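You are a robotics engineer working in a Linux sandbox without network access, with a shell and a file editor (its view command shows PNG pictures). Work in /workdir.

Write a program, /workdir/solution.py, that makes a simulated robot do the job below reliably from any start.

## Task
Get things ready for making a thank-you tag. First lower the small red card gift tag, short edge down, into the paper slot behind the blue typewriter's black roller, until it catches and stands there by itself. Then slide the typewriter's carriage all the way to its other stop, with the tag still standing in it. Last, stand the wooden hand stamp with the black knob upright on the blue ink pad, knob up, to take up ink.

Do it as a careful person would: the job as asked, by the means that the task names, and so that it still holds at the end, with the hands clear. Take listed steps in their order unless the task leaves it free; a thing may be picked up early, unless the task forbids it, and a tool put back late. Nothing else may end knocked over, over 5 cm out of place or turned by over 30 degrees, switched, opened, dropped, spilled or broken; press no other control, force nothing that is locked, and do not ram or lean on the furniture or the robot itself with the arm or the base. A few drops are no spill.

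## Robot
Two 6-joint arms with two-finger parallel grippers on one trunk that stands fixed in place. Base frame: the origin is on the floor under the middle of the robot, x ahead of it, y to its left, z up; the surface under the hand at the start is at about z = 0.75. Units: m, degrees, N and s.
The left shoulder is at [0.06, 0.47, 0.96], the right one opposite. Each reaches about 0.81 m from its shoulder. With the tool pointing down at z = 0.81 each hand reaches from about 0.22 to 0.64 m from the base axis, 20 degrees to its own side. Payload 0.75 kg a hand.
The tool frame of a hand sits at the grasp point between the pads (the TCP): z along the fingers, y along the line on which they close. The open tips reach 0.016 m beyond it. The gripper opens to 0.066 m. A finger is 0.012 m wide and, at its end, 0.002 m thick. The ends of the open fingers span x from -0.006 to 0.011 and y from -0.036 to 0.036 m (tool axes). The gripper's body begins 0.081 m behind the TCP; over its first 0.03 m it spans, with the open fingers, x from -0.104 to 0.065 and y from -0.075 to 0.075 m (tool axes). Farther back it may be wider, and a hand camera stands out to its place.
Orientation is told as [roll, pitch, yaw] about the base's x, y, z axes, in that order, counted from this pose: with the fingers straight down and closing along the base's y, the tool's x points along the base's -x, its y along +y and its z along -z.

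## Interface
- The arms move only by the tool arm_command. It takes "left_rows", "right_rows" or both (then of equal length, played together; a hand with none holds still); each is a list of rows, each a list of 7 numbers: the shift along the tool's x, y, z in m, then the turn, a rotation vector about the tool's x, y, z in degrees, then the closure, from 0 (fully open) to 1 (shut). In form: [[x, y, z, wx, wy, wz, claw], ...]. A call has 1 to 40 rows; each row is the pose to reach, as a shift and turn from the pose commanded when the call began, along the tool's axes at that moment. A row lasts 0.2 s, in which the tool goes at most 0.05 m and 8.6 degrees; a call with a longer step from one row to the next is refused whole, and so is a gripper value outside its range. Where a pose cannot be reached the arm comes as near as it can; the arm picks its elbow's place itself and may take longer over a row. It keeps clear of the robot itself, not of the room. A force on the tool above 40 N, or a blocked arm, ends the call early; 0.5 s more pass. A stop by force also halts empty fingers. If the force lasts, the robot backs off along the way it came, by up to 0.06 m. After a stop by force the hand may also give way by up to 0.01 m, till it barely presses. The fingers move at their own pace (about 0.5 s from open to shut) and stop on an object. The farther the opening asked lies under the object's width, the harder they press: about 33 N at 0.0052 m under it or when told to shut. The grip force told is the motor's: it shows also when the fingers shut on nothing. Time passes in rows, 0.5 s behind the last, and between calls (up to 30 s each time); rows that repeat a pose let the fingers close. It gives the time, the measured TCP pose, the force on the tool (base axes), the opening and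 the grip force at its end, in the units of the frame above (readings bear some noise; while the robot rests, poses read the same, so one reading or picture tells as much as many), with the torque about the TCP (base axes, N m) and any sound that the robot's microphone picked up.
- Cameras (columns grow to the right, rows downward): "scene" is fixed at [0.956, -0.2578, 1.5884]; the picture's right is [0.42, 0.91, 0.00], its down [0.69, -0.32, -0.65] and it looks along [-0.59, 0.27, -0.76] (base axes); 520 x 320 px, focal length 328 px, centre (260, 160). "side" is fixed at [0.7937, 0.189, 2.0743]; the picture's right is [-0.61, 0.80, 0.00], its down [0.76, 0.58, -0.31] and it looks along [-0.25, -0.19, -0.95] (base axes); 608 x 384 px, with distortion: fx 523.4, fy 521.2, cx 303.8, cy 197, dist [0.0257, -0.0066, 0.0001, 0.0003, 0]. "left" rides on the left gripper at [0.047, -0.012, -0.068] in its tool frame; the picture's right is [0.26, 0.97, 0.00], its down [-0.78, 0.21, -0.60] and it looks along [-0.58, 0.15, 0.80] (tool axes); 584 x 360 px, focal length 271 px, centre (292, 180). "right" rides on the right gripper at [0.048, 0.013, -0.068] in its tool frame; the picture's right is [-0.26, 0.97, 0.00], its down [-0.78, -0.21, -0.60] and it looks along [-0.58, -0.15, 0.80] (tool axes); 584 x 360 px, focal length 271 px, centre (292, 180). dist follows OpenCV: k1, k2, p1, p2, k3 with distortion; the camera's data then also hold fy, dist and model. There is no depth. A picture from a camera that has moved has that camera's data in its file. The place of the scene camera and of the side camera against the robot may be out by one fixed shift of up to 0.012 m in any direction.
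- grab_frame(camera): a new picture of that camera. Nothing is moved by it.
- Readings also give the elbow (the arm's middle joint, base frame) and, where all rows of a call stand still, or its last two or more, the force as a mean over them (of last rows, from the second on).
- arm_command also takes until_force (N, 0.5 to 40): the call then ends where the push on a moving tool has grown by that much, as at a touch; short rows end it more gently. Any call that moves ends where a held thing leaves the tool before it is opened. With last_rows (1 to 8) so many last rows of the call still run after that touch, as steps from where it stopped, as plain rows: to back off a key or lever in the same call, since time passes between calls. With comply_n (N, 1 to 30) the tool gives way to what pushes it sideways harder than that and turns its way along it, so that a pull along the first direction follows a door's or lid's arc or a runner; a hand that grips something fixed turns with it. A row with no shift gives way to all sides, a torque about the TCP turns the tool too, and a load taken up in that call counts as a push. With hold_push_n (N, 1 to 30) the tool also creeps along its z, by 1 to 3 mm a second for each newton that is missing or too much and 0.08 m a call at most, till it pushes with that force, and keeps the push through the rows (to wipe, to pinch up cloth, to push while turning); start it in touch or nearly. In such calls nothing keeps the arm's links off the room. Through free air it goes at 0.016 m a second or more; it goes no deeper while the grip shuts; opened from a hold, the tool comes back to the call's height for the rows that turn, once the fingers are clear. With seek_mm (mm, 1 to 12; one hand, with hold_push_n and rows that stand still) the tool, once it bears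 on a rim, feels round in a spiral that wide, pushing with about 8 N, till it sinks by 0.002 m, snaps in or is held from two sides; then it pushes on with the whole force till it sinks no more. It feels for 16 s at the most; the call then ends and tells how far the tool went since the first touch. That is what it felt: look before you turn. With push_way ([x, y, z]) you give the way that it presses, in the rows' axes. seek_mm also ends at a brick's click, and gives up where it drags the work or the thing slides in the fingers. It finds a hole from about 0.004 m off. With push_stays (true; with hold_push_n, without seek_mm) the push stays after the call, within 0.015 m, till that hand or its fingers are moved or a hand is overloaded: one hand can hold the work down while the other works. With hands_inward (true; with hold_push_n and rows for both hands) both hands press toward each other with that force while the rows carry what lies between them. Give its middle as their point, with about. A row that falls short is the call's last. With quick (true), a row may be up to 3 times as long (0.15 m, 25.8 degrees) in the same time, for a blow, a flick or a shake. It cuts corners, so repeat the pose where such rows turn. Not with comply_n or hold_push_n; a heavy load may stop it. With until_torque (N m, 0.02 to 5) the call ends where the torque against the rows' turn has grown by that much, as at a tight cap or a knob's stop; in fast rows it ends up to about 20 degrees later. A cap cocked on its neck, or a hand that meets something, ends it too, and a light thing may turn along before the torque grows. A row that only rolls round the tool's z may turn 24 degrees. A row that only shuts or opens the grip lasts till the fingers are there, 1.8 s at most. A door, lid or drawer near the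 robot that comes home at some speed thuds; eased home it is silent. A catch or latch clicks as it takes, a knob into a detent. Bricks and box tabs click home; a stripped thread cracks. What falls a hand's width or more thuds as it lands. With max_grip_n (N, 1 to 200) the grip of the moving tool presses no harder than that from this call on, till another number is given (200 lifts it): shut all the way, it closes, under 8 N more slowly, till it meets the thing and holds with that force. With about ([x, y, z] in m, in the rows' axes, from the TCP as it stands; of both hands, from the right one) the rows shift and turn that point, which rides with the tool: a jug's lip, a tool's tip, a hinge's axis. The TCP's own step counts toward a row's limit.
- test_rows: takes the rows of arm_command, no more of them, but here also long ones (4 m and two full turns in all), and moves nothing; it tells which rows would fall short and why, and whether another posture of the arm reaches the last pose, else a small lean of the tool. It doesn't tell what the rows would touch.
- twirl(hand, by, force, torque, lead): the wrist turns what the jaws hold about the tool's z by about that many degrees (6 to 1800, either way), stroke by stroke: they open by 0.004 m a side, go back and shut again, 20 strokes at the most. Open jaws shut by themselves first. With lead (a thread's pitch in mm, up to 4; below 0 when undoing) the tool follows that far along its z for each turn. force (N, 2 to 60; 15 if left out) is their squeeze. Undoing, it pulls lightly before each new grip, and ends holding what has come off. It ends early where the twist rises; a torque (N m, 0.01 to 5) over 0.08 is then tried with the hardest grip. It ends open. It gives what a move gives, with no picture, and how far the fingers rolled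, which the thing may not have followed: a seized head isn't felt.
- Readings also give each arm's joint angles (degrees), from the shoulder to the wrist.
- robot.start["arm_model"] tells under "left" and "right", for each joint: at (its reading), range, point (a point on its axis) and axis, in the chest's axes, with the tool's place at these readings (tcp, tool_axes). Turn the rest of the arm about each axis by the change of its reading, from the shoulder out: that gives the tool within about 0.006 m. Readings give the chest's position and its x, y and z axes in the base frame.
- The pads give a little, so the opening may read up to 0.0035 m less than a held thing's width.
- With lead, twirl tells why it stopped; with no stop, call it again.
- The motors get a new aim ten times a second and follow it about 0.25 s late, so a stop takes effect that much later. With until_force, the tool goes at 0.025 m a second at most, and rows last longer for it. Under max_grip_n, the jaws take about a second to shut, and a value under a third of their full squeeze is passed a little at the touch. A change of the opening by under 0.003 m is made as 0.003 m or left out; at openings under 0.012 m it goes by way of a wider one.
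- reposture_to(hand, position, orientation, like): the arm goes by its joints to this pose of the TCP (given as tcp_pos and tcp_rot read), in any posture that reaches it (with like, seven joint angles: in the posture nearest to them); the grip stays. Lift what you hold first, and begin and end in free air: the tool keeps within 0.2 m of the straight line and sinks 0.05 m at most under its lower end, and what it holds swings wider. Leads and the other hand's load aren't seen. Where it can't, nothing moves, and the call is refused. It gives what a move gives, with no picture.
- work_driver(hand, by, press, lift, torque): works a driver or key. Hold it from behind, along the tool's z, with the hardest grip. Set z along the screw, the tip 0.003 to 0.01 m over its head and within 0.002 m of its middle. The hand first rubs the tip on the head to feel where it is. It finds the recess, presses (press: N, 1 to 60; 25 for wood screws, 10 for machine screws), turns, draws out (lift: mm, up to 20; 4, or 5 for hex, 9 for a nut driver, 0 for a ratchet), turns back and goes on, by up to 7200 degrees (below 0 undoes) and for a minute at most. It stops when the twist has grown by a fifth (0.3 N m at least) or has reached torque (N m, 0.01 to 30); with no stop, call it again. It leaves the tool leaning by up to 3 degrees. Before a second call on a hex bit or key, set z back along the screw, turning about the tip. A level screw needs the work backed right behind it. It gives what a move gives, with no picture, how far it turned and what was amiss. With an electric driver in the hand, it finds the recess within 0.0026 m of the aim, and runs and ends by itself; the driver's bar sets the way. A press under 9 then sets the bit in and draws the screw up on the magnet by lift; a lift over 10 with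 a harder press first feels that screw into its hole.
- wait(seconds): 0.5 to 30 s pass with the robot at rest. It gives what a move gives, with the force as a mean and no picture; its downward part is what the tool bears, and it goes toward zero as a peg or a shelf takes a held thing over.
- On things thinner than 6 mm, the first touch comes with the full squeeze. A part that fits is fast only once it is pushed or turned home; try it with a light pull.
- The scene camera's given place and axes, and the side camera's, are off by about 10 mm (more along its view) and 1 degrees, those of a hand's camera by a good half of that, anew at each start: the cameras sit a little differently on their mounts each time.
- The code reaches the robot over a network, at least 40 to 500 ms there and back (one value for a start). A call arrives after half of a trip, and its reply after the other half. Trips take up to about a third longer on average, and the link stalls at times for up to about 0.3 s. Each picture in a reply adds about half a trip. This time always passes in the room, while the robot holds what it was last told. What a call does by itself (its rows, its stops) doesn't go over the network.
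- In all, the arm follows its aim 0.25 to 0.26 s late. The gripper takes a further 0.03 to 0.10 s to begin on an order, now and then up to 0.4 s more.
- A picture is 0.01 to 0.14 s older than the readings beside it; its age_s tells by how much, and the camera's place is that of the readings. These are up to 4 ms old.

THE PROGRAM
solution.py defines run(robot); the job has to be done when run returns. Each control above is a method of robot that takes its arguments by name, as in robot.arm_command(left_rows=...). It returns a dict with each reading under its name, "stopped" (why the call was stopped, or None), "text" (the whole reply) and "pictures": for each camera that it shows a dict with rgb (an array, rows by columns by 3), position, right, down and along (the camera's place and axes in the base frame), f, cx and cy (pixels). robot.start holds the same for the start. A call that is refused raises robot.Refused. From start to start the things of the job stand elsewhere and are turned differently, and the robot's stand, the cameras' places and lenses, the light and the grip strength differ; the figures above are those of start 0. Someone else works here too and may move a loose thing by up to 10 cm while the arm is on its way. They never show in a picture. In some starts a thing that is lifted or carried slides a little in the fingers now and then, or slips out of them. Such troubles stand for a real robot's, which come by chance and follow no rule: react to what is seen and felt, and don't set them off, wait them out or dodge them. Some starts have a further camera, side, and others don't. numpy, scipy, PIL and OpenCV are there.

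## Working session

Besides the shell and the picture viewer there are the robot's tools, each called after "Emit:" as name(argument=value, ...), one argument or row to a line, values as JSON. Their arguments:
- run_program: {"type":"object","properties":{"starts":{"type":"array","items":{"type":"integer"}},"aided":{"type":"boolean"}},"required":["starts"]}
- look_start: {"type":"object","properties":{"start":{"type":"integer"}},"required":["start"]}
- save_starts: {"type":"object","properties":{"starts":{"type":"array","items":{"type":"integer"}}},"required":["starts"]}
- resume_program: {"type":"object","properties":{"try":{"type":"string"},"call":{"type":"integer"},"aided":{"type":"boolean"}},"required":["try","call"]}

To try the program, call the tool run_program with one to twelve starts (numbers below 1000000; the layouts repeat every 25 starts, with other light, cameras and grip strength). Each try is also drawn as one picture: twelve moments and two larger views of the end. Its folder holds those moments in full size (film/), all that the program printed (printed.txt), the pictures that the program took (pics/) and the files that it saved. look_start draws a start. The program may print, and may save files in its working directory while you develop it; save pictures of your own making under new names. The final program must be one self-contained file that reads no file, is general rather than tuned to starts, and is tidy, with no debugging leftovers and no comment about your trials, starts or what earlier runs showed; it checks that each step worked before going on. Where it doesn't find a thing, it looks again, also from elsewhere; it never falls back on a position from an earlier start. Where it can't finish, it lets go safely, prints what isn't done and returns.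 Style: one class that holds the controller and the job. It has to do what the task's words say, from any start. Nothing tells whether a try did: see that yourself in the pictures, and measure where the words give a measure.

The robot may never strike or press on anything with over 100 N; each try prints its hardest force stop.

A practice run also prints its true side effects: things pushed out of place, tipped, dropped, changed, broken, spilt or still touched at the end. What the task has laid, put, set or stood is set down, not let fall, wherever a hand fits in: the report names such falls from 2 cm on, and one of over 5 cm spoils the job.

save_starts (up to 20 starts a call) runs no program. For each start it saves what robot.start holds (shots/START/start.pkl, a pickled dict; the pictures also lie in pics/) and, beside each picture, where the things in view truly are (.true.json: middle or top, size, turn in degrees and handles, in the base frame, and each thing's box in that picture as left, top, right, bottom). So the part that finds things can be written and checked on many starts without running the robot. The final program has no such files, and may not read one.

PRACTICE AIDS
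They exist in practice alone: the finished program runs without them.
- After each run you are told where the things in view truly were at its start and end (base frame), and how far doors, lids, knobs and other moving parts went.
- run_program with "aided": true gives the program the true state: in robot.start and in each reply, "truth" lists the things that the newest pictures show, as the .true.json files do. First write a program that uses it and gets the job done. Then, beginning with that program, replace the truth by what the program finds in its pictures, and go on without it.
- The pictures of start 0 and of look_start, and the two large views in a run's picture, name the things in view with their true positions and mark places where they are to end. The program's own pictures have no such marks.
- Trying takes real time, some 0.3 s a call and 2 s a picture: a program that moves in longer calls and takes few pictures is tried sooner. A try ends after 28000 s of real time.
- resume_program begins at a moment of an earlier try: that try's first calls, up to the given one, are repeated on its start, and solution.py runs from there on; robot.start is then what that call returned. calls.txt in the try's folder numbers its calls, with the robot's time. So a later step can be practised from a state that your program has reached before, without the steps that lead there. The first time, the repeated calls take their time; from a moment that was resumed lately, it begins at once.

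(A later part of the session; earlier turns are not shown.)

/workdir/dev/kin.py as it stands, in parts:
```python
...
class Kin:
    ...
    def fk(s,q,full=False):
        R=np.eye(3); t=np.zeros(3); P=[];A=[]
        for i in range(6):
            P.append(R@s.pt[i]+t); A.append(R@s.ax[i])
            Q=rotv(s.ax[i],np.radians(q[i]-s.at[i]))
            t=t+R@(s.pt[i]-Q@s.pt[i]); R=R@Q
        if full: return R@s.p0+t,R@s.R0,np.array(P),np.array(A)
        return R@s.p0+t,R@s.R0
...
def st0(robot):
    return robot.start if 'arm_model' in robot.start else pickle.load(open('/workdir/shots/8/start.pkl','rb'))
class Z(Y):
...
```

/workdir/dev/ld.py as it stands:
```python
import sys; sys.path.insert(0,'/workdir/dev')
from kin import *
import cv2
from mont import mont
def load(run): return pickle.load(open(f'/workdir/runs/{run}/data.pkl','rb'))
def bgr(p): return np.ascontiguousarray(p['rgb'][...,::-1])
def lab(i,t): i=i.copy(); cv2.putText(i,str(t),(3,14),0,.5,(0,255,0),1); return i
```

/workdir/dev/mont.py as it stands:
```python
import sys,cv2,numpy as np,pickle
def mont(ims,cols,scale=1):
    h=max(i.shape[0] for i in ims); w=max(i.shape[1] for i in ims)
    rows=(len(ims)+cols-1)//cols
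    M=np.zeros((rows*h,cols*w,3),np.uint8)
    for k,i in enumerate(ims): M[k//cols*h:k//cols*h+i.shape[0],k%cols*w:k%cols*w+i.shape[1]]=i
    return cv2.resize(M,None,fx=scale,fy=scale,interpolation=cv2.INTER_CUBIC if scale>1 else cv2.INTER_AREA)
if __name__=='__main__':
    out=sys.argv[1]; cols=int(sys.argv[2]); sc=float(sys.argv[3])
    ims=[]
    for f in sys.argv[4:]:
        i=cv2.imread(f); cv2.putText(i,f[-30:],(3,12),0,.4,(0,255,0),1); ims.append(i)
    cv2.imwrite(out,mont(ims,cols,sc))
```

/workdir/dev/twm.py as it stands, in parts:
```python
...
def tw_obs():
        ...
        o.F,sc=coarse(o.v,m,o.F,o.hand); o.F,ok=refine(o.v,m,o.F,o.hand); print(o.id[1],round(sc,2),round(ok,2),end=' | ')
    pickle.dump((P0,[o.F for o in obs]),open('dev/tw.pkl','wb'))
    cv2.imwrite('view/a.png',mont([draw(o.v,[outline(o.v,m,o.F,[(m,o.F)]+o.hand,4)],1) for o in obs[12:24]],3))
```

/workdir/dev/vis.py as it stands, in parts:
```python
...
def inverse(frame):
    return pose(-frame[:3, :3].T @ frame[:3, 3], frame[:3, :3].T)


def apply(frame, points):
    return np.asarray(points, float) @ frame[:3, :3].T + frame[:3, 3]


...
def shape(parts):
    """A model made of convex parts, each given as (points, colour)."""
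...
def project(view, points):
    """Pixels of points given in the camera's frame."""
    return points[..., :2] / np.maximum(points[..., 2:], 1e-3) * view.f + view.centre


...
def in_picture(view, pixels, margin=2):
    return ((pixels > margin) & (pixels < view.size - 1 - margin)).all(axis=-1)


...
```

View /workdir/view/a.png

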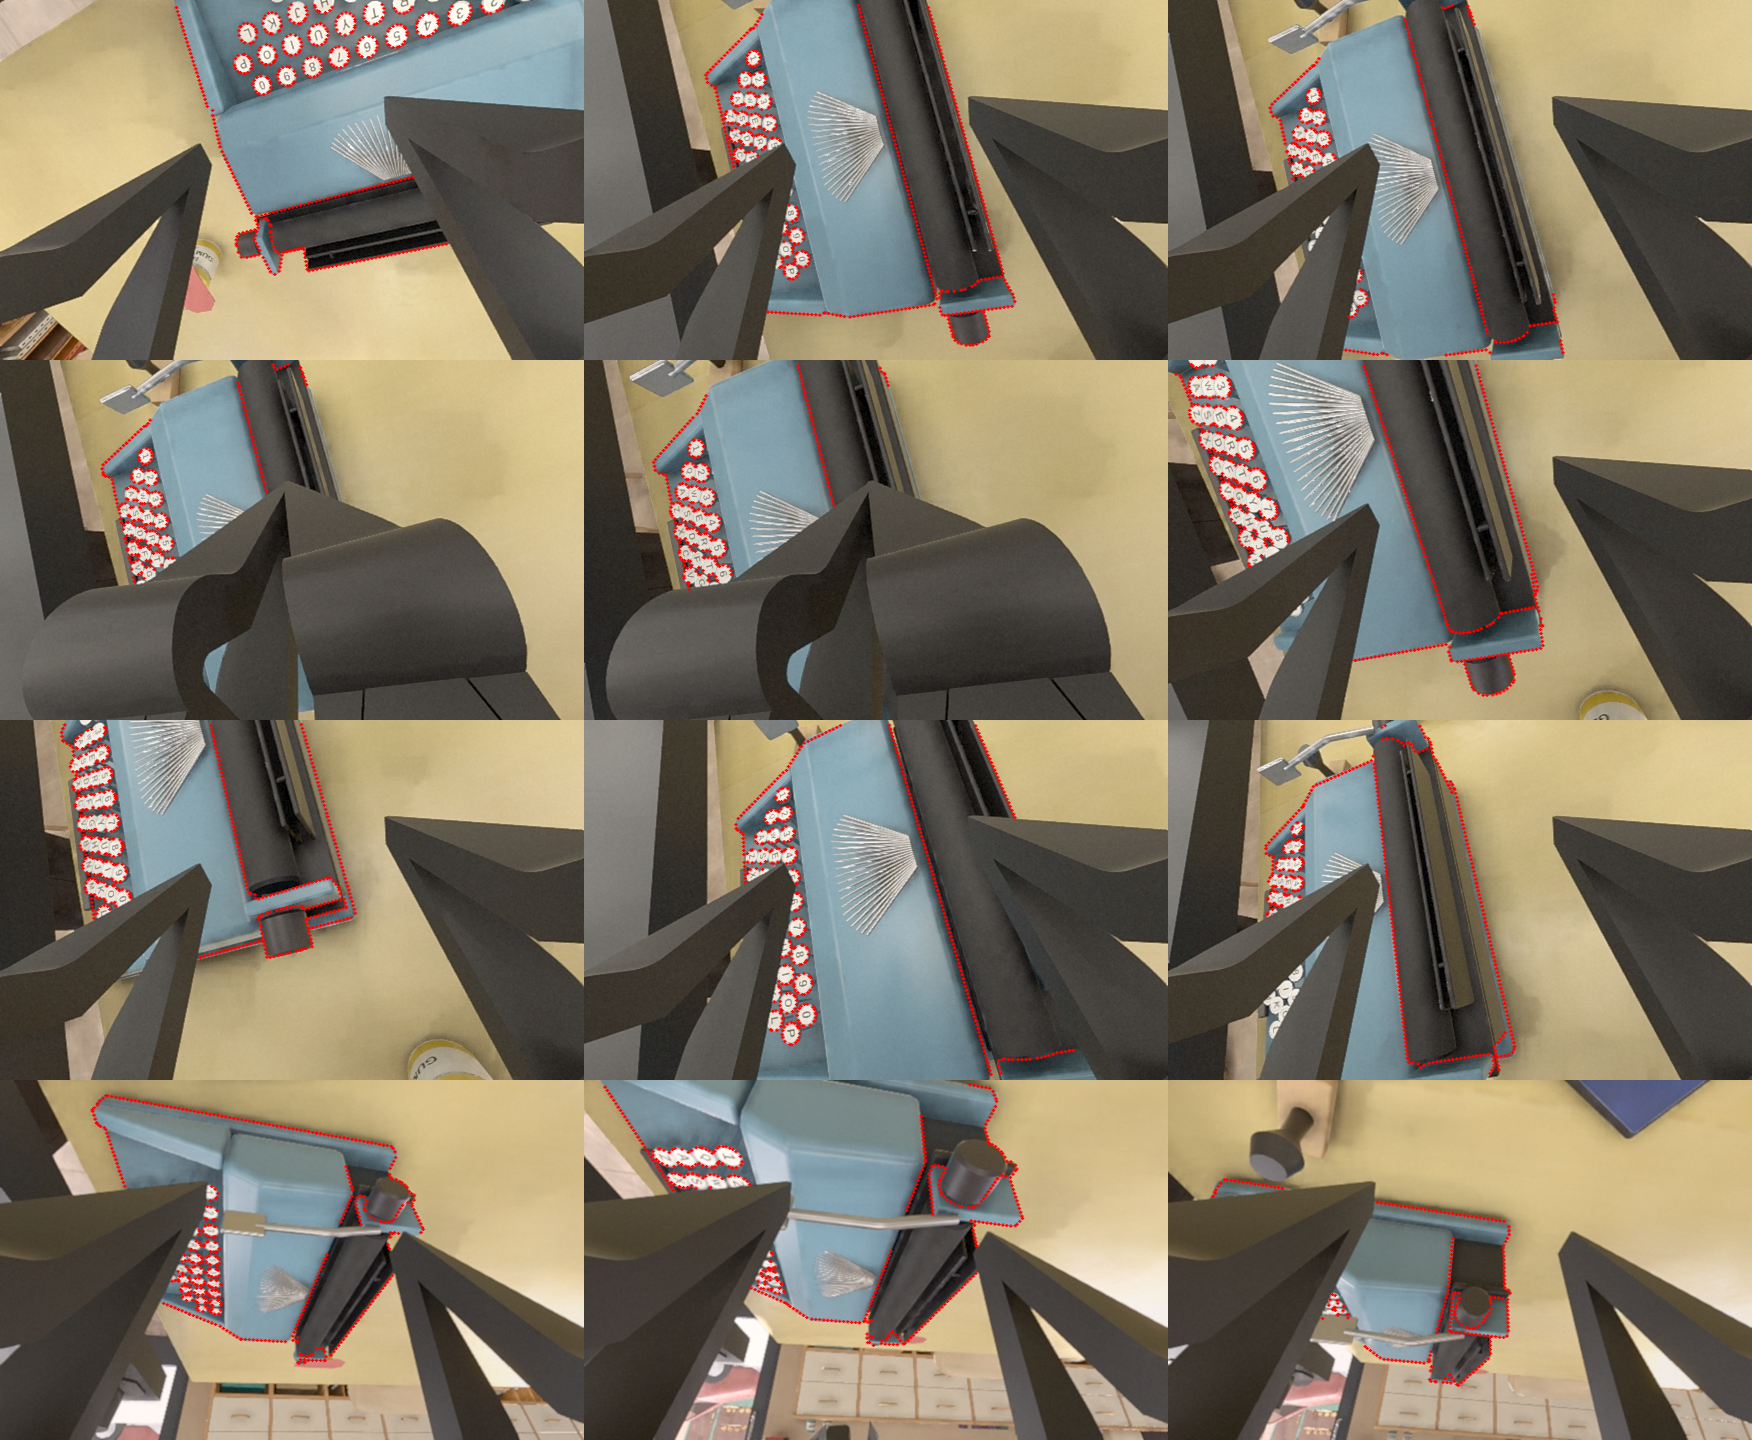

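```bash
cd /workdir; cat > dev/slot.py <<'E'
from twm import *
np.set_printoptions(precision=1,suppress=True,linewidth=200)
obs=tw_obs(); P,Fs=pickle.load(open('dev/tw.pkl','rb'))
xs=np.arange(-30,20,0.125)/1000; zs=np.arange(135,75,-0.125)/1000; Xg,Zg=np.meshgrid(xs,zs)
st=pickle.load(open('shots/8/start.pkl','rb')); K={h:Kin(st,h) for h in('left','right')}
pan={}
for o,F in zip(obs,Fs):
    true=o.O@inverse(F)@inverse(o.M); e=np.degrees(Rotation.from_matrix(true[:3,:3]@o.T[:3,:3].T).as_rotvec())
    qa,_=K[o.h].ik(true[:3,3],true[:3,:3],o.q); qb,_=K[o.h].ik(o.T[:3,3],o.T[:3,:3],o.q)
    print(o.id[0][9:],o.id[1],(true[:3,3]-o.T[:3,3])*1000,e,'dq',qa-qb,'q',o.q.round())
    if o.h=='left' or o.id[1] in(12,13,15): continue
    eye=inverse(F)[:3,3]; ang=np.arctan2(Xg-eye[0],eye[2]-Zg); A=np.linspace(ang.min(),ang.max(),600)
    ys=np.linspace(-0.065,0.065,80); pts=np.stack(np.broadcast_arrays((eye[0]+np.tan(A)*(eye[2]-0.11))[:,None],ys[None],0.11),-1)
    px=project(o.v,apply(F,pts)); vis_=in_picture(o.v,px)&(see(o.v,o.hand,px.reshape(-1,2))[1].reshape(px.shape[:2])!=OTHER)
    g=map_coordinates(o.v.rgb.mean(2),[px[...,1],px[...,0]],order=3); prof=(g*vis_).sum(1)/np.maximum(vis_.sum(1),1)
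    if o.id[0].endswith('24'): pan[o.id[1]]=np.interp(ang,A,prof)
ims=[np.clip(pan[k]*2.6,0,255).astype(np.uint8) for k in(9,16,10,11,14,17)]
ims=[np.dstack([i]*3) for i in ims]+[np.dstack([ims[1],ims[3],ims[5]]),np.dstack([ims[0],ims[2],ims[4]])]
for i in ims:
    for x in range(-30,20,10): cv2.line(i,((x+30)*8,0),((x+30)*8,480),(0,200,0) if x else (0,0,255),1)
    for z in range(80,135,10): cv2.line(i,(0,(135-z)*8),(400,(135-z)*8),(0,200,0),1); cv2.putText(i,str(z),(0,(135-z)*8),0,.4,(0,255,255))
cv2.imwrite('view/a.png',mont(ims,4))
E
python3 dev/slot.py
```

```text
0 9 [-1.2 -1.8 -0.4] [-1.5  0.9 -0.4] dq [ 0.1  1.  -1.6 -0.3  2.2  0.8] q [ 45.  36.  51.   7. 101.  46.]
0 10 [-0.4  2.7 -1.3] [-0.4  1.1  0.6] dq [ 0.2  1.3 -2.2 -0.2  1.9  1. ] q [ 30.  36.  63.  37.  67. 109.]
0 11 [ 0.2  2.4 -1.8] [-0.4  1.3  0.5] dq [ 0.1  1.9 -3.4 -0.2  2.5  1.4] q [ 30.  45.  48.  36.  70. 113.]
0 12 [ 0.2  2.7 -1.5] [-0.5  1.2  0.5] dq [ 0.1  2.  -3.6 -0.3  2.6  1.5] q [ 30.  45.  48.  36.  70. 114.]
0 13 [-0.2  2.9 -1. ] [-0.4  1.2  0.5] dq [ 0.1  1.6 -3.  -0.4  2.4  1.4] q [ 30.  46.  53.  37.  65. 109.]
0 14 [ 0.   2.8 -1.8] [-0.5  1.3  0.3] dq [ 0.2  1.6 -2.7 -0.2  2.3  1.1] q [ 28.  43.  58.  28.  69. 110.]
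0 15 [ 0.2  3.7 -0.8] [0.  1.3 0.7] dq [ 0.2  1.3 -2.1 -0.3  1.8  1.2] q [16. 36. 77. 48. 64. 86.]
0 16 [-2.4  3.3  2.4] [0.3 0.3 0.8] dq [ 0.3  0.1 -0.6 -0.1  0.8  0.4] q [26. 31. 87. 63. 55. 82.]
0 17 [-0.9  3.9  0.4] [-0.1  1.2  1. ] dq [ 0.3  1.4 -2.8 -0.6  2.   1.8] q [21. 46. 56. 56. 66. 93.]
0 18 [ 0.7  0.5 -5.4] [ 2.3 -2.5  0.1] dq [ 1.3 -0.3  1.1 -3.6 -1.9  1.8] q [ 35.  21.  80.  14.  71. -59.]
0 19 [-1.8 -1.5 -8.2] [ 2.4 -2.1 -0.1] dq [ 1.4 -0.1  1.1 -3.4 -2.2  1.6] q [ 32.  30.  76.  25.  63. -67.]
0 20 [-4.   3.6 -8.1] [ 3.1 -1.7 -0.4] dq [ 1.1 -0.8  2.1 -3.5 -2.6  1.2] q [ 19.  28.  86.  28.  62. -83.]
8 9 [-2.5 -0.4 -2.1] [-1.5  1.1 -4.5] dq [-0.   0.6 -0.4  0.5  1.1  4.7] q [49. 27. 67.  8. 94. 49.]
8 10 [1.9 2.4 1. ] [ 0.4  3.6 -3.4] dq [-0.2  0.8 -1.2  0.8  0.9  4.6] q [ 33.  26.  78.  38.  60. 107.]
8 11 [ 3.4  1.1 -0.1] [ 0.7  4.  -3.4] dq [-0.5  1.2 -1.7  1.2  1.3  4.5] q [ 33.  33.  68.  38.  61. 110.]
8 12 [3.6 2.7 0.8] [ 0.4  4.  -3.2] dq [-0.3  1.5 -2.6  0.6  1.8  5.1] q [ 33.  33.  68.  38.  61. 110.]
8 13 [3.1 1.8 0.8] [ 0.5  3.8 -3.4] dq [-0.3  1.1 -1.8  0.7  1.3  4.8] q [ 33.  36.  71.  40.  57. 106.]
8 14 [ 2.3  1.5 -0.4] [ 0.6  3.2 -4.1] dq [-0.4  0.9 -1.3  1.1  1.   4.4] q [ 31.  34.  75.  30.  61. 109.]
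8 15 [2.9 1.4 1.6] [ 1.1  3.9 -3.4] dq [-0.4  0.7 -1.   1.1  1.   4.4] q [18. 28. 91. 51. 59. 82.]
8 16 [3.7 2.1 1.6] [ 0.7  4.4 -2.7] dq [-0.3  0.8 -1.2  0.5  0.9  5. ] q [ 29.  23. 100.  67.  51.  77.]
8 17 [3.7 1.9 4. ] [ 0.8  4.2 -2.5] dq [-0.2  0.8 -1.8  0.4  1.1  5.2] q [23. 36. 76. 61. 60. 85.]
8 18 [ 2.2  0.1 -7.6] [ 4.1 -5.6 -4.2] dq [ 2.6 -0.   1.  -6.8 -2.6 -0.3] q [ 39.  14.  92.  14.  66. -56.]
8 19 [ -2.   -1.6 -11.7] [ 4.3 -5.4 -4.3] dq [ 2.6  0.2  1.  -6.6 -3.  -0.4] q [ 36.  22.  89.  25.  57. -66.]
8 20 [ -5.2   3.6 -11.8] [ 5.2 -4.6 -4.8] dq [ 2.4 -0.8  2.3 -6.4 -3.9 -0.8] q [ 21.  20.  99.  30.  57. -84.]
24 9 [-2.9  1.4 -0.3] [0.6 0.4 2.1] dq [ 0.2 -0.1  0.3  0.4 -0.1 -1.9] q [45. 20. 78.  7. 90. 44.]
24 10 [-1.2  3.8  1.8] [ 0.8 -2.   1.7] dq [ 0.3 -0.3  0.5  0.8 -0.9 -2.8] q [ 27.  20.  86.  40.  62. 101.]
24 11 [-0.2  3.8  0.6] [ 0.8 -1.6  1.6] dq [ 0.2  0.1  0.   0.8 -0.5 -2.6] q [ 28.  28.  77.  40.  61. 103.]
24 12 [0.1 4.  0.6] [ 0.8 -1.5  1.6] dq [ 0.2  0.2 -0.1  0.8 -0.5 -2.5] q [ 28.  28.  76.  40.  61. 103.]
24 13 [-0.4  3.8  0.4] [ 0.8 -1.6  1.7] dq [ 0.2  0.1  0.1  1.  -0.5 -2.8] q [28. 31. 80. 42. 57. 98.]
24 14 [-0.3  3.4 -0.2] [ 1.  -1.3  1.8] dq [ 0.1 -0.   0.4  1.1 -0.8 -2.8] q [ 26.  29.  83.  31.  61. 102.]
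24 15 [-0.5  2.9 -1.6] [ 0.7 -1.6  1.6] dq [ 0.2  0.2  0.3  1.  -0.3 -3. ] q [12. 25. 95. 51. 62. 77.]
24 16 [-1.9  3.8  1.7] [ 0.7 -2.6  1.4] dq [ 0.5 -0.3  0.5  1.2 -0.5 -3.5] q [ 23.  20. 105.  67.  55.  72.]
24 17 [-0.4  3.7  1.8] [ 0.5 -2.2  1.4] dq [ 0.3 -0.  -0.   0.6 -0.3 -2.6] q [18. 32. 81. 61. 63. 80.]
24 18 [ 0.7  5.4 -2.8] [-0.6  1.5 -0.7] dq [-1.2  0.1  0.6  1.8  0.5 -2.3] q [ 44.  20.  82.  12.  68. -50.]
24 19 [ 1.3  4.1 -2.7] [-0.8  1.1 -0.6] dq [-1.   0.3  0.3  1.9  0.6 -2.2] q [ 40.  28.  79.  23.  59. -59.]
24 20 [-0.5  6.2 -1.3] [-1.1  0.6 -0.1] dq [-1.2 -0.2  1.   1.8  0.2 -2.3] q [ 28.  23.  94.  28.  56. -77.]
```

View /workdir/view/a.png

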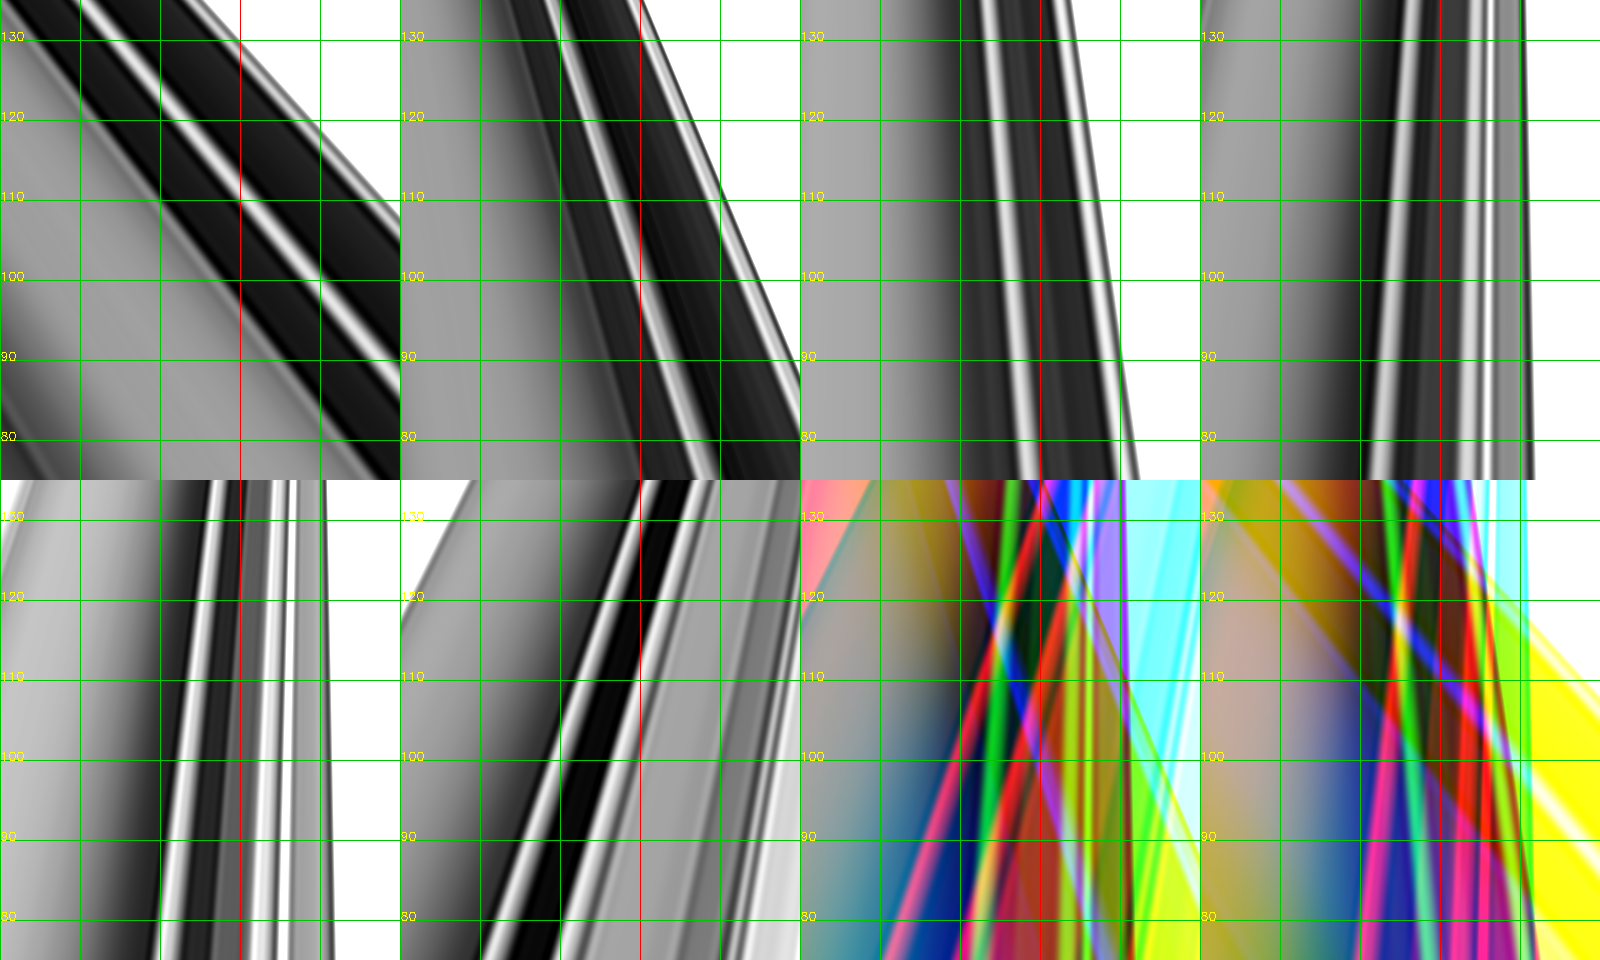

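```bash
cd /workdir; cat > dev/fric.py <<'E'
from ld import *
import matplotlib; matplotlib.use('Agg'); import matplotlib.pyplot as plt
st=pickle.load(open('shots/8/start.pkl','rb')); K={h:Kin(st,h) for h in('left','right')}
fig,ax=plt.subplots(2,6,figsize=(20,7))
for r,c in zip(sys.argv[1:],'rgbkmc'):
    D=load(r); prev={}
    for h,tag,t,qc,qm,F,T in D['data']:
        p,R,P,A=K[h].fk(qm,True); tau=np.cross(A,p-P)@np.array(F)+A@np.array(T)
        d=np.sign(qc-prev.get(h,qc))*(np.abs(qc-prev.get(h,qc))>0.5); prev[h]=qc
        rad=lambda X:np.hypot(X[0]-P[0][0],X[1]-P[0][1])
        for j in range(6):
            mk={1:'^',-1:'v',0:'.'}[int(d[j])]
            ax[0,j].plot(tau[j],(qm-qc)[j],c+mk,mfc='none' if h=='left' else c)
            ax[1,j].plot(rad(P[4]) if j!=2 else rad(P[4])-rad(P[2]),(qm-qc)[j],c+mk,mfc='none' if h=='left' else c)
for a in ax.ravel(): a.grid()
plt.tight_layout(); plt.savefig('view/a.png',dpi=85)
E
python3 dev/fric.py 006_start0 006_start8 006_start24
```

```text
Traceback (most recent call last):
  File "/workdir/dev/fric.py", line 2, in <module>
    import matplotlib; matplotlib.use('Agg'); import matplotlib.pyplot as plt
    ^^^^^^^^^^^^^^^^^
ModuleNotFoundError: No module named 'matplotlib'
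```

View /workdir/view/a.png

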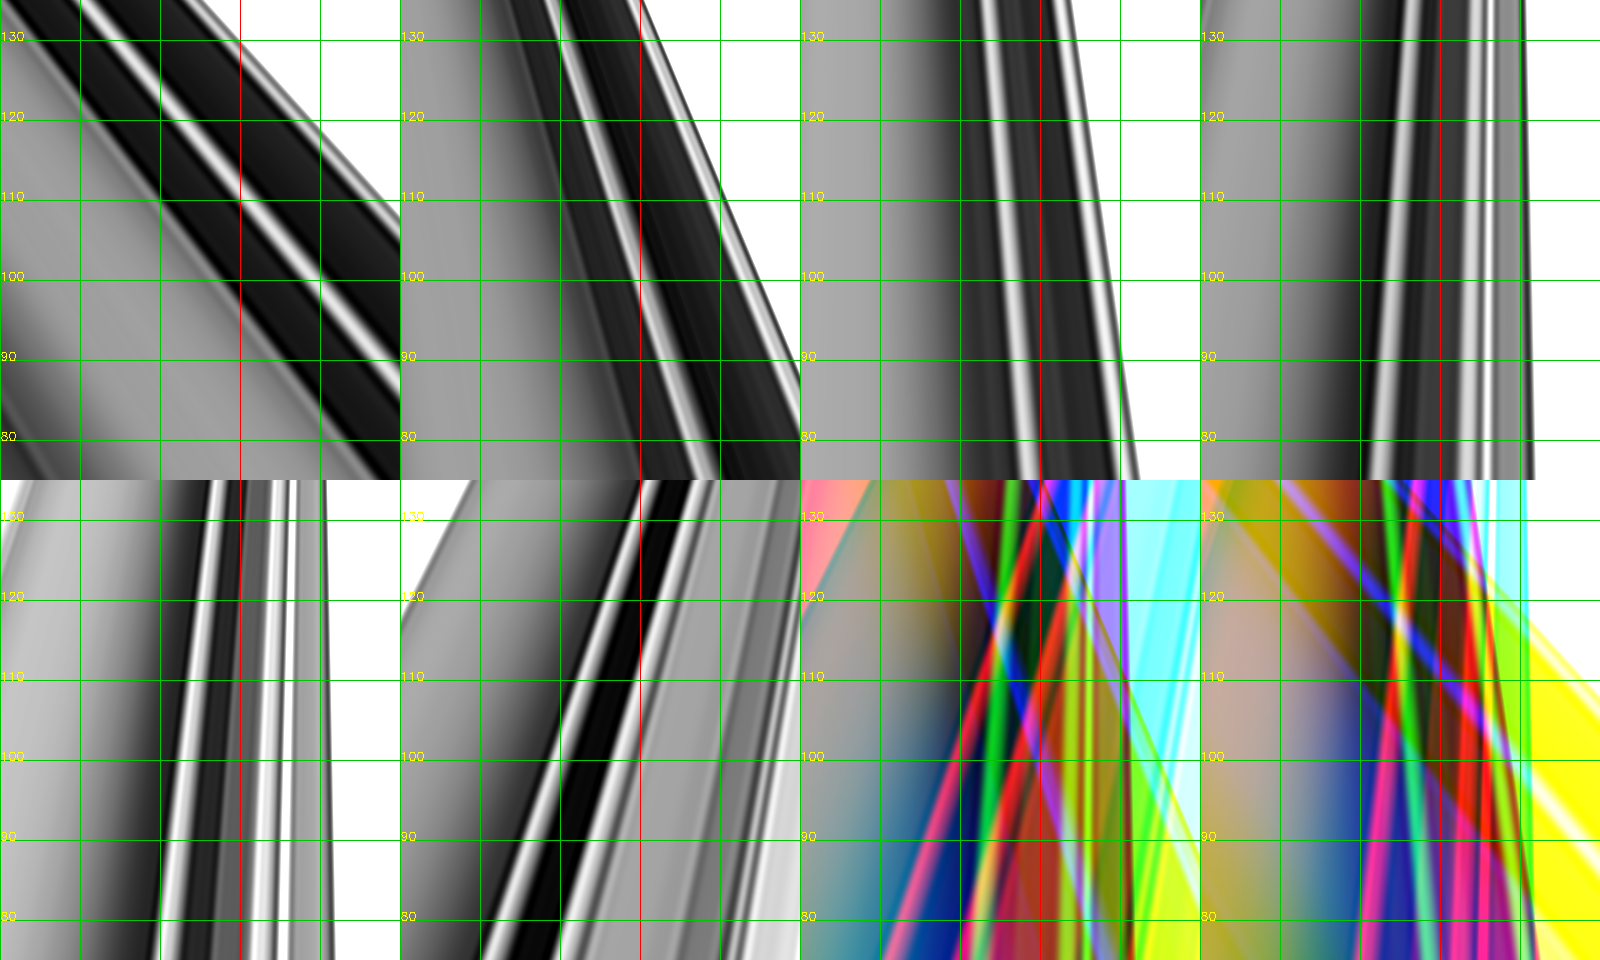

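```bash
cd /workdir; ls; ls dev runs; wc -l dev/*.py; cat dev/vis.py
```

```text
dev
pics
runs
shots
solution.py
start0
view
dev:
__pycache__
base.py
fing.pkl
fitfing.py
fric.py
kin.py
ld.py
mdl.py
mont.py
slot.py
t1.py
t2.py
tab.py
tw.pkl
twfit.py
twm.py
vis.py
zoom.py

runs:
003_start8
004_start8
005_start8
006_start0
006_start24
006_start8
   27 dev/base.py
   48 dev/fitfing.py
   16 dev/fric.py
   85 dev/kin.py
    7 dev/ld.py
   50 dev/mdl.py
   13 dev/mont.py
   22 dev/slot.py
   13 dev/t1.py
   10 dev/t2.py
   10 dev/tab.py
   44 dev/twfit.py
   38 dev/twm.py
  201 dev/vis.py
   12 dev/zoom.py
  596 total
from types import SimpleNamespace

import cv2
import numpy as np
from scipy.ndimage import map_coordinates
from scipy.spatial import ConvexHull
from scipy.spatial.transform import Rotation

TABLE, DARK, BLUE, WHITE, RED, NAVY, WOOD, OTHER = range(8)


# ---------------------------------------------------------------- geometry

def unit(v):
    v = np.asarray(v, float)
    return v / np.linalg.norm(v, axis=-1, keepdims=True)


def pose(position=(0, 0, 0), turn=(0, 0, 0)):
    """A 4 x 4 pose from a position and a rotation vector (radians) or matrix."""
    turn = np.asarray(turn, float)
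    result = np.eye(4)
    result[:3, :3] = turn if turn.ndim == 2 else cv2.Rodrigues(turn)[0]
    result[:3, 3] = position
    return result


def inverse(frame):
    return pose(-frame[:3, :3].T @ frame[:3, 3], frame[:3, :3].T)


def apply(frame, points):
    return np.asarray(points, float) @ frame[:3, :3].T + frame[:3, 3]


def box(x, y, z, bevel=0.0):
    """The corners of a box over three ranges, with its edges bevelled."""
    low, high = np.sort([x, y, z], axis=1).T
    signs = np.array([[a, b, c] for a in (-1, 1) for b in (-1, 1) for c in (-1, 1)])
    inner = (low + high) / 2 + signs * ((high - low) / 2 - bevel)
    return np.vstack([inner + signs * bevel * axis for axis in np.eye(3)]) if bevel else inner


def turned(axis, centre, profile, sides=16):
    """Points of a round body about a frame axis, from (place along it, radius) pairs."""
    angles = np.arange(sides) * 2 * np.pi / sides
    return np.vstack([np.insert(np.c_[np.cos(angles), np.sin(angles)] * radius + centre, axis, along, axis=1)
                      for along, radius in profile])


def shape(parts):
    """A model made of convex parts, each given as (points, colour)."""
    points, edges, normals, planes, starts, edge_part = [], [], [], [], [], []
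    ids = []  # DEV
    for number, (corners, _) in enumerate(parts):
        hull = ConvexHull(corners)
        first = sum(map(len, points))
        for face, (triangle, beside) in enumerate(zip(hull.simplices, hull.neighbors)):
            for k, other in enumerate(beside):
                pair = hull.equations[[face, other], :3]
                if other > face and pair[0] @ pair[1] < 0.9999:
                    a, b = corners[np.delete(triangle, k)]
                    cuts = np.linspace(a, b, int(np.linalg.norm(b - a) / 0.015) + 2)
                    for piece in zip(cuts, cuts[1:]):
                        edges.append(piece)
                        normals.append(pair)
                        edge_part.append(number)
                        ids.append(first + np.delete(triangle, k))  # DEV
        starts.append(sum(map(len, planes)))
        planes.append(np.unique(hull.equations.round(6), axis=0))
        points.append(corners)
    return SimpleNamespace(points=np.vstack(points), ids=np.array(ids), edges=np.array(edges), normals=np.array(normals),
                           edge_part=np.array(edge_part), planes=np.vstack(planes), starts=np.array(starts),
                           colours=np.array([colour for _, colour in parts]))


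def cast(model, origin, rays):
    """How far along each ray the model is hit, and the colour there."""
    slope = (rays @ model.planes[:, :3].T).astype(np.float32)
    slope[slope == 0] = 1e-12
    reach = -(model.planes[:, :3] @ origin + model.planes[:, 3]).astype(np.float32) / slope
    enter = np.maximum.reduceat(np.where(slope < 0, reach, -np.inf), model.starts, axis=1)
    leave = np.minimum.reduceat(np.where(slope > 0, reach, np.inf), model.starts, axis=1)
    depth = np.where((enter < leave) & (leave > 0), enter, np.inf)
    return depth.min(axis=1), model.colours[depth.argmin(axis=1)]


# ---------------------------------------------------------------- pictures

def ramp(value, low, high):
    return np.clip((value - low) / (high - low), 0, 1)


def colour_maps(rgb):
    """For each colour of the models, how well each pixel fits it (0 to 1)."""
    r, g, b = cv2.GaussianBlur(rgb.astype(np.float32), (0, 0), 0.7).transpose(2, 0, 1)
    top = np.maximum(np.maximum(r, g), b)
    scale = top + 25
    light = np.clip(np.percentile(top, 85), 130, 255)
    maps = np.zeros((8,) + top.shape, np.float32)
    maps[RED] = ramp((r - g - 0.9 * np.abs(g - b)) / scale, 0.10, 0.22) * ramp(top, 50, 90)
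    maps[NAVY] = ramp((b - g - 1.2 * np.abs(g - r)) / scale, 0.04, 0.16)
    maps[BLUE] = ramp((np.minimum(g, b + 10) - r) / scale, 0.05, 0.15) * (1 - maps[NAVY])
    warm = ramp((r - b) / scale, 0.08, 0.2) * ramp(top / light, 0.25, 0.4) * (1 - maps[RED])
    maps[WOOD] = warm * ramp((r - g) / (np.abs(r - b) + 10), 0.27, 0.45)
    maps[WHITE] = ramp(np.minimum(np.minimum(r, g), b) / light, 0.6, 0.8) * (1 - maps[BLUE]) * (1 - warm)
    maps[TABLE] = np.maximum(warm - maps[WOOD], ramp(np.minimum(r, g), 235, 250) * ramp(g - b, 2, 10))
    maps[DARK] = (1 - ramp(top / light, 0.3, 0.55)) * (1 - maps[[BLUE, NAVY, RED, WOOD, TABLE]].max(axis=0))
    return maps


def make_view(picture):
    """A picture without lens distortion, with its colour maps and its camera's stated pose."""
    rgb, f, centre = np.asarray(picture["rgb"]), picture["f"], (picture["cx"] - 0.5, picture["cy"] - 0.5)
    if picture.get("dist") is not None:
        lens = np.array([[f, 0, centre[0]], [0, picture.get("fy", f), centre[1]], [0, 0, 1]])
        plain = np.array([[f, 0, centre[0]], [0, f, centre[1]], [0, 0, 1]])
        rgb = cv2.undistort(rgb, lens, np.asarray(picture["dist"], float), None, plain)
    axes = Rotation.from_matrix(np.column_stack([picture[k] for k in ("right", "down", "along")])).as_matrix()
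    return SimpleNamespace(rgb=rgb.astype(np.float32), maps=colour_maps(rgb), f=f, centre=np.array(centre),
                           size=np.array(rgb.shape[1::-1]), stated=pose(picture["position"], axes))


def project(view, points):
    """Pixels of points given in the camera's frame."""
    return points[..., :2] / np.maximum(points[..., 2:], 1e-3) * view.f + view.centre


def rays_at(view, pixels):
    return np.c_[(pixels - view.centre) / view.f, np.ones(len(pixels))]


def in_picture(view, pixels, margin=2):
    return ((pixels > margin) & (pixels < view.size - 1 - margin)).all(axis=-1)


def see(view, scene, pixels):
    """Depth and colour at these pixels of a scene: a list of (model, pose in the camera's frame)."""
    rays = rays_at(view, pixels)
    depth, colour = np.full(len(rays), np.inf), np.full(len(rays), TABLE)
    for model, frame in scene:
        hit, tint = cast(model, inverse(frame)[:3, 3], rays @ frame[:3, :3])
        colour = np.where(hit < depth, tint, colour)
        depth = np.minimum(hit, depth)
    return depth, colour


def outline(view, model, frame, scene, spacing=5.0):
    """Points on those borders of a model that show as a change of colour."""
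    eye = inverse(frame)[:3, 3]
    ends = model.edges
    facing = np.einsum("efk,ek->ef", model.normals, eye - ends[:, 0]) > 0
    seen = apply(frame, ends)
    pixels = project(view, seen)
    chosen = np.flatnonzero((facing[:, 0] != facing[:, 1]) & (seen[..., 2] > 0.01).all(axis=1)
                            & in_picture(view, pixels).any(axis=1))
    length = np.linalg.norm(pixels[chosen, 0] - pixels[chosen, 1], axis=1)
    total = np.cumsum(length)
    marks = np.arange(spacing / 2, length.sum(), spacing)
    index = np.searchsorted(total, marks)
    edge, share = chosen[index], ((total[index] - marks) / length[index])[:, None]
    points = ends[edge, 0] * share + ends[edge, 1] * (1 - share)
    seen = apply(frame, points)
    pixels = project(view, seen)
    along = project(view, apply(frame, points + 1e-4 * unit(ends[edge, 1] - ends[edge, 0]))) - pixels
    out = unit(along[:, ::-1] * [1, -1] + 1e-12)
    outward = project(view, apply(frame, points + 1e-4 * model.normals[edge].sum(axis=1))) - pixels
    out *= np.where((out * outward).sum(axis=1) < 0, -1, 1)[:, None]
    keep = np.flatnonzero(in_picture(view, pixels, 4) & (seen[:, 2] > 0.02))
    inside = model.colours[model.edge_part[edge]]
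    probes = pixels[keep] + np.array([-0.3, -2, 0.8, 2.5])[:, None, None] * out[keep]
    depth, colour = (a.reshape(4, -1) for a in see(view, scene, probes.reshape(-1, 2)))
    good = ((colour[:2] == inside[keep]).all(axis=0) & (colour[2] == colour[3]) & (colour[2] != inside[keep])
            & (colour != OTHER).all(axis=0) & (depth[2] > seen[keep, 2] - 0.004))
    keep = keep[good]
    return SimpleNamespace(points=points[keep], pixels=pixels[keep], out=out[keep], inside=inside[keep],
                           outside=colour[2][good], edge=edge[keep], share=share[keep])


def contrast(view, line, pixels):
    """How much more the pixels (any number for each outline point) look like its inside than its outside."""
    x, y = np.moveaxis(np.clip(np.rint(pixels), 0, view.size - 1).astype(int), -1, 0)
    return view.maps[line.inside, y, x] - view.maps[line.outside, y, x]


def find_edges(view, line, reach):
    """For each outline point: how far outward the picture's border lies (pixels), and how clear it is."""
    steps = np.arange(-reach - 3, reach + 4)
    pixels = line.pixels + steps[:, None, None] * line.out
    profile = contrast(view, line, pixels)
    count = 2 * reach + 1
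    drop = sum(profile[3 - k:3 - k + count] - profile[3 + k:3 + k + count] for k in (1, 2, 3)) / 6
    drop *= in_picture(view, pixels[3:-3])
    best = (drop - 0.15 * np.abs(steps[3:-3, None]) / reach).argmax(axis=0)
    clear = drop[best, np.arange(len(best))]
    near = np.arange(-2.5, 2.6, 0.5)
    pixels = line.pixels + (best - reach + near[:, None])[..., None] * line.out
    tint = np.stack([map_coordinates(view.rgb[..., c], [pixels[..., 1], pixels[..., 0]], order=1, mode="nearest")
                     for c in range(3)], axis=-1)
    slope = np.maximum((np.diff(tint, axis=0) * (tint[-1] - tint[0])).sum(axis=-1), 0) ** 2 + 1e-6
    return best - reach + (slope * (near[:-1, None] + 0.25)).sum(axis=0) / slope.sum(axis=0), clear
```

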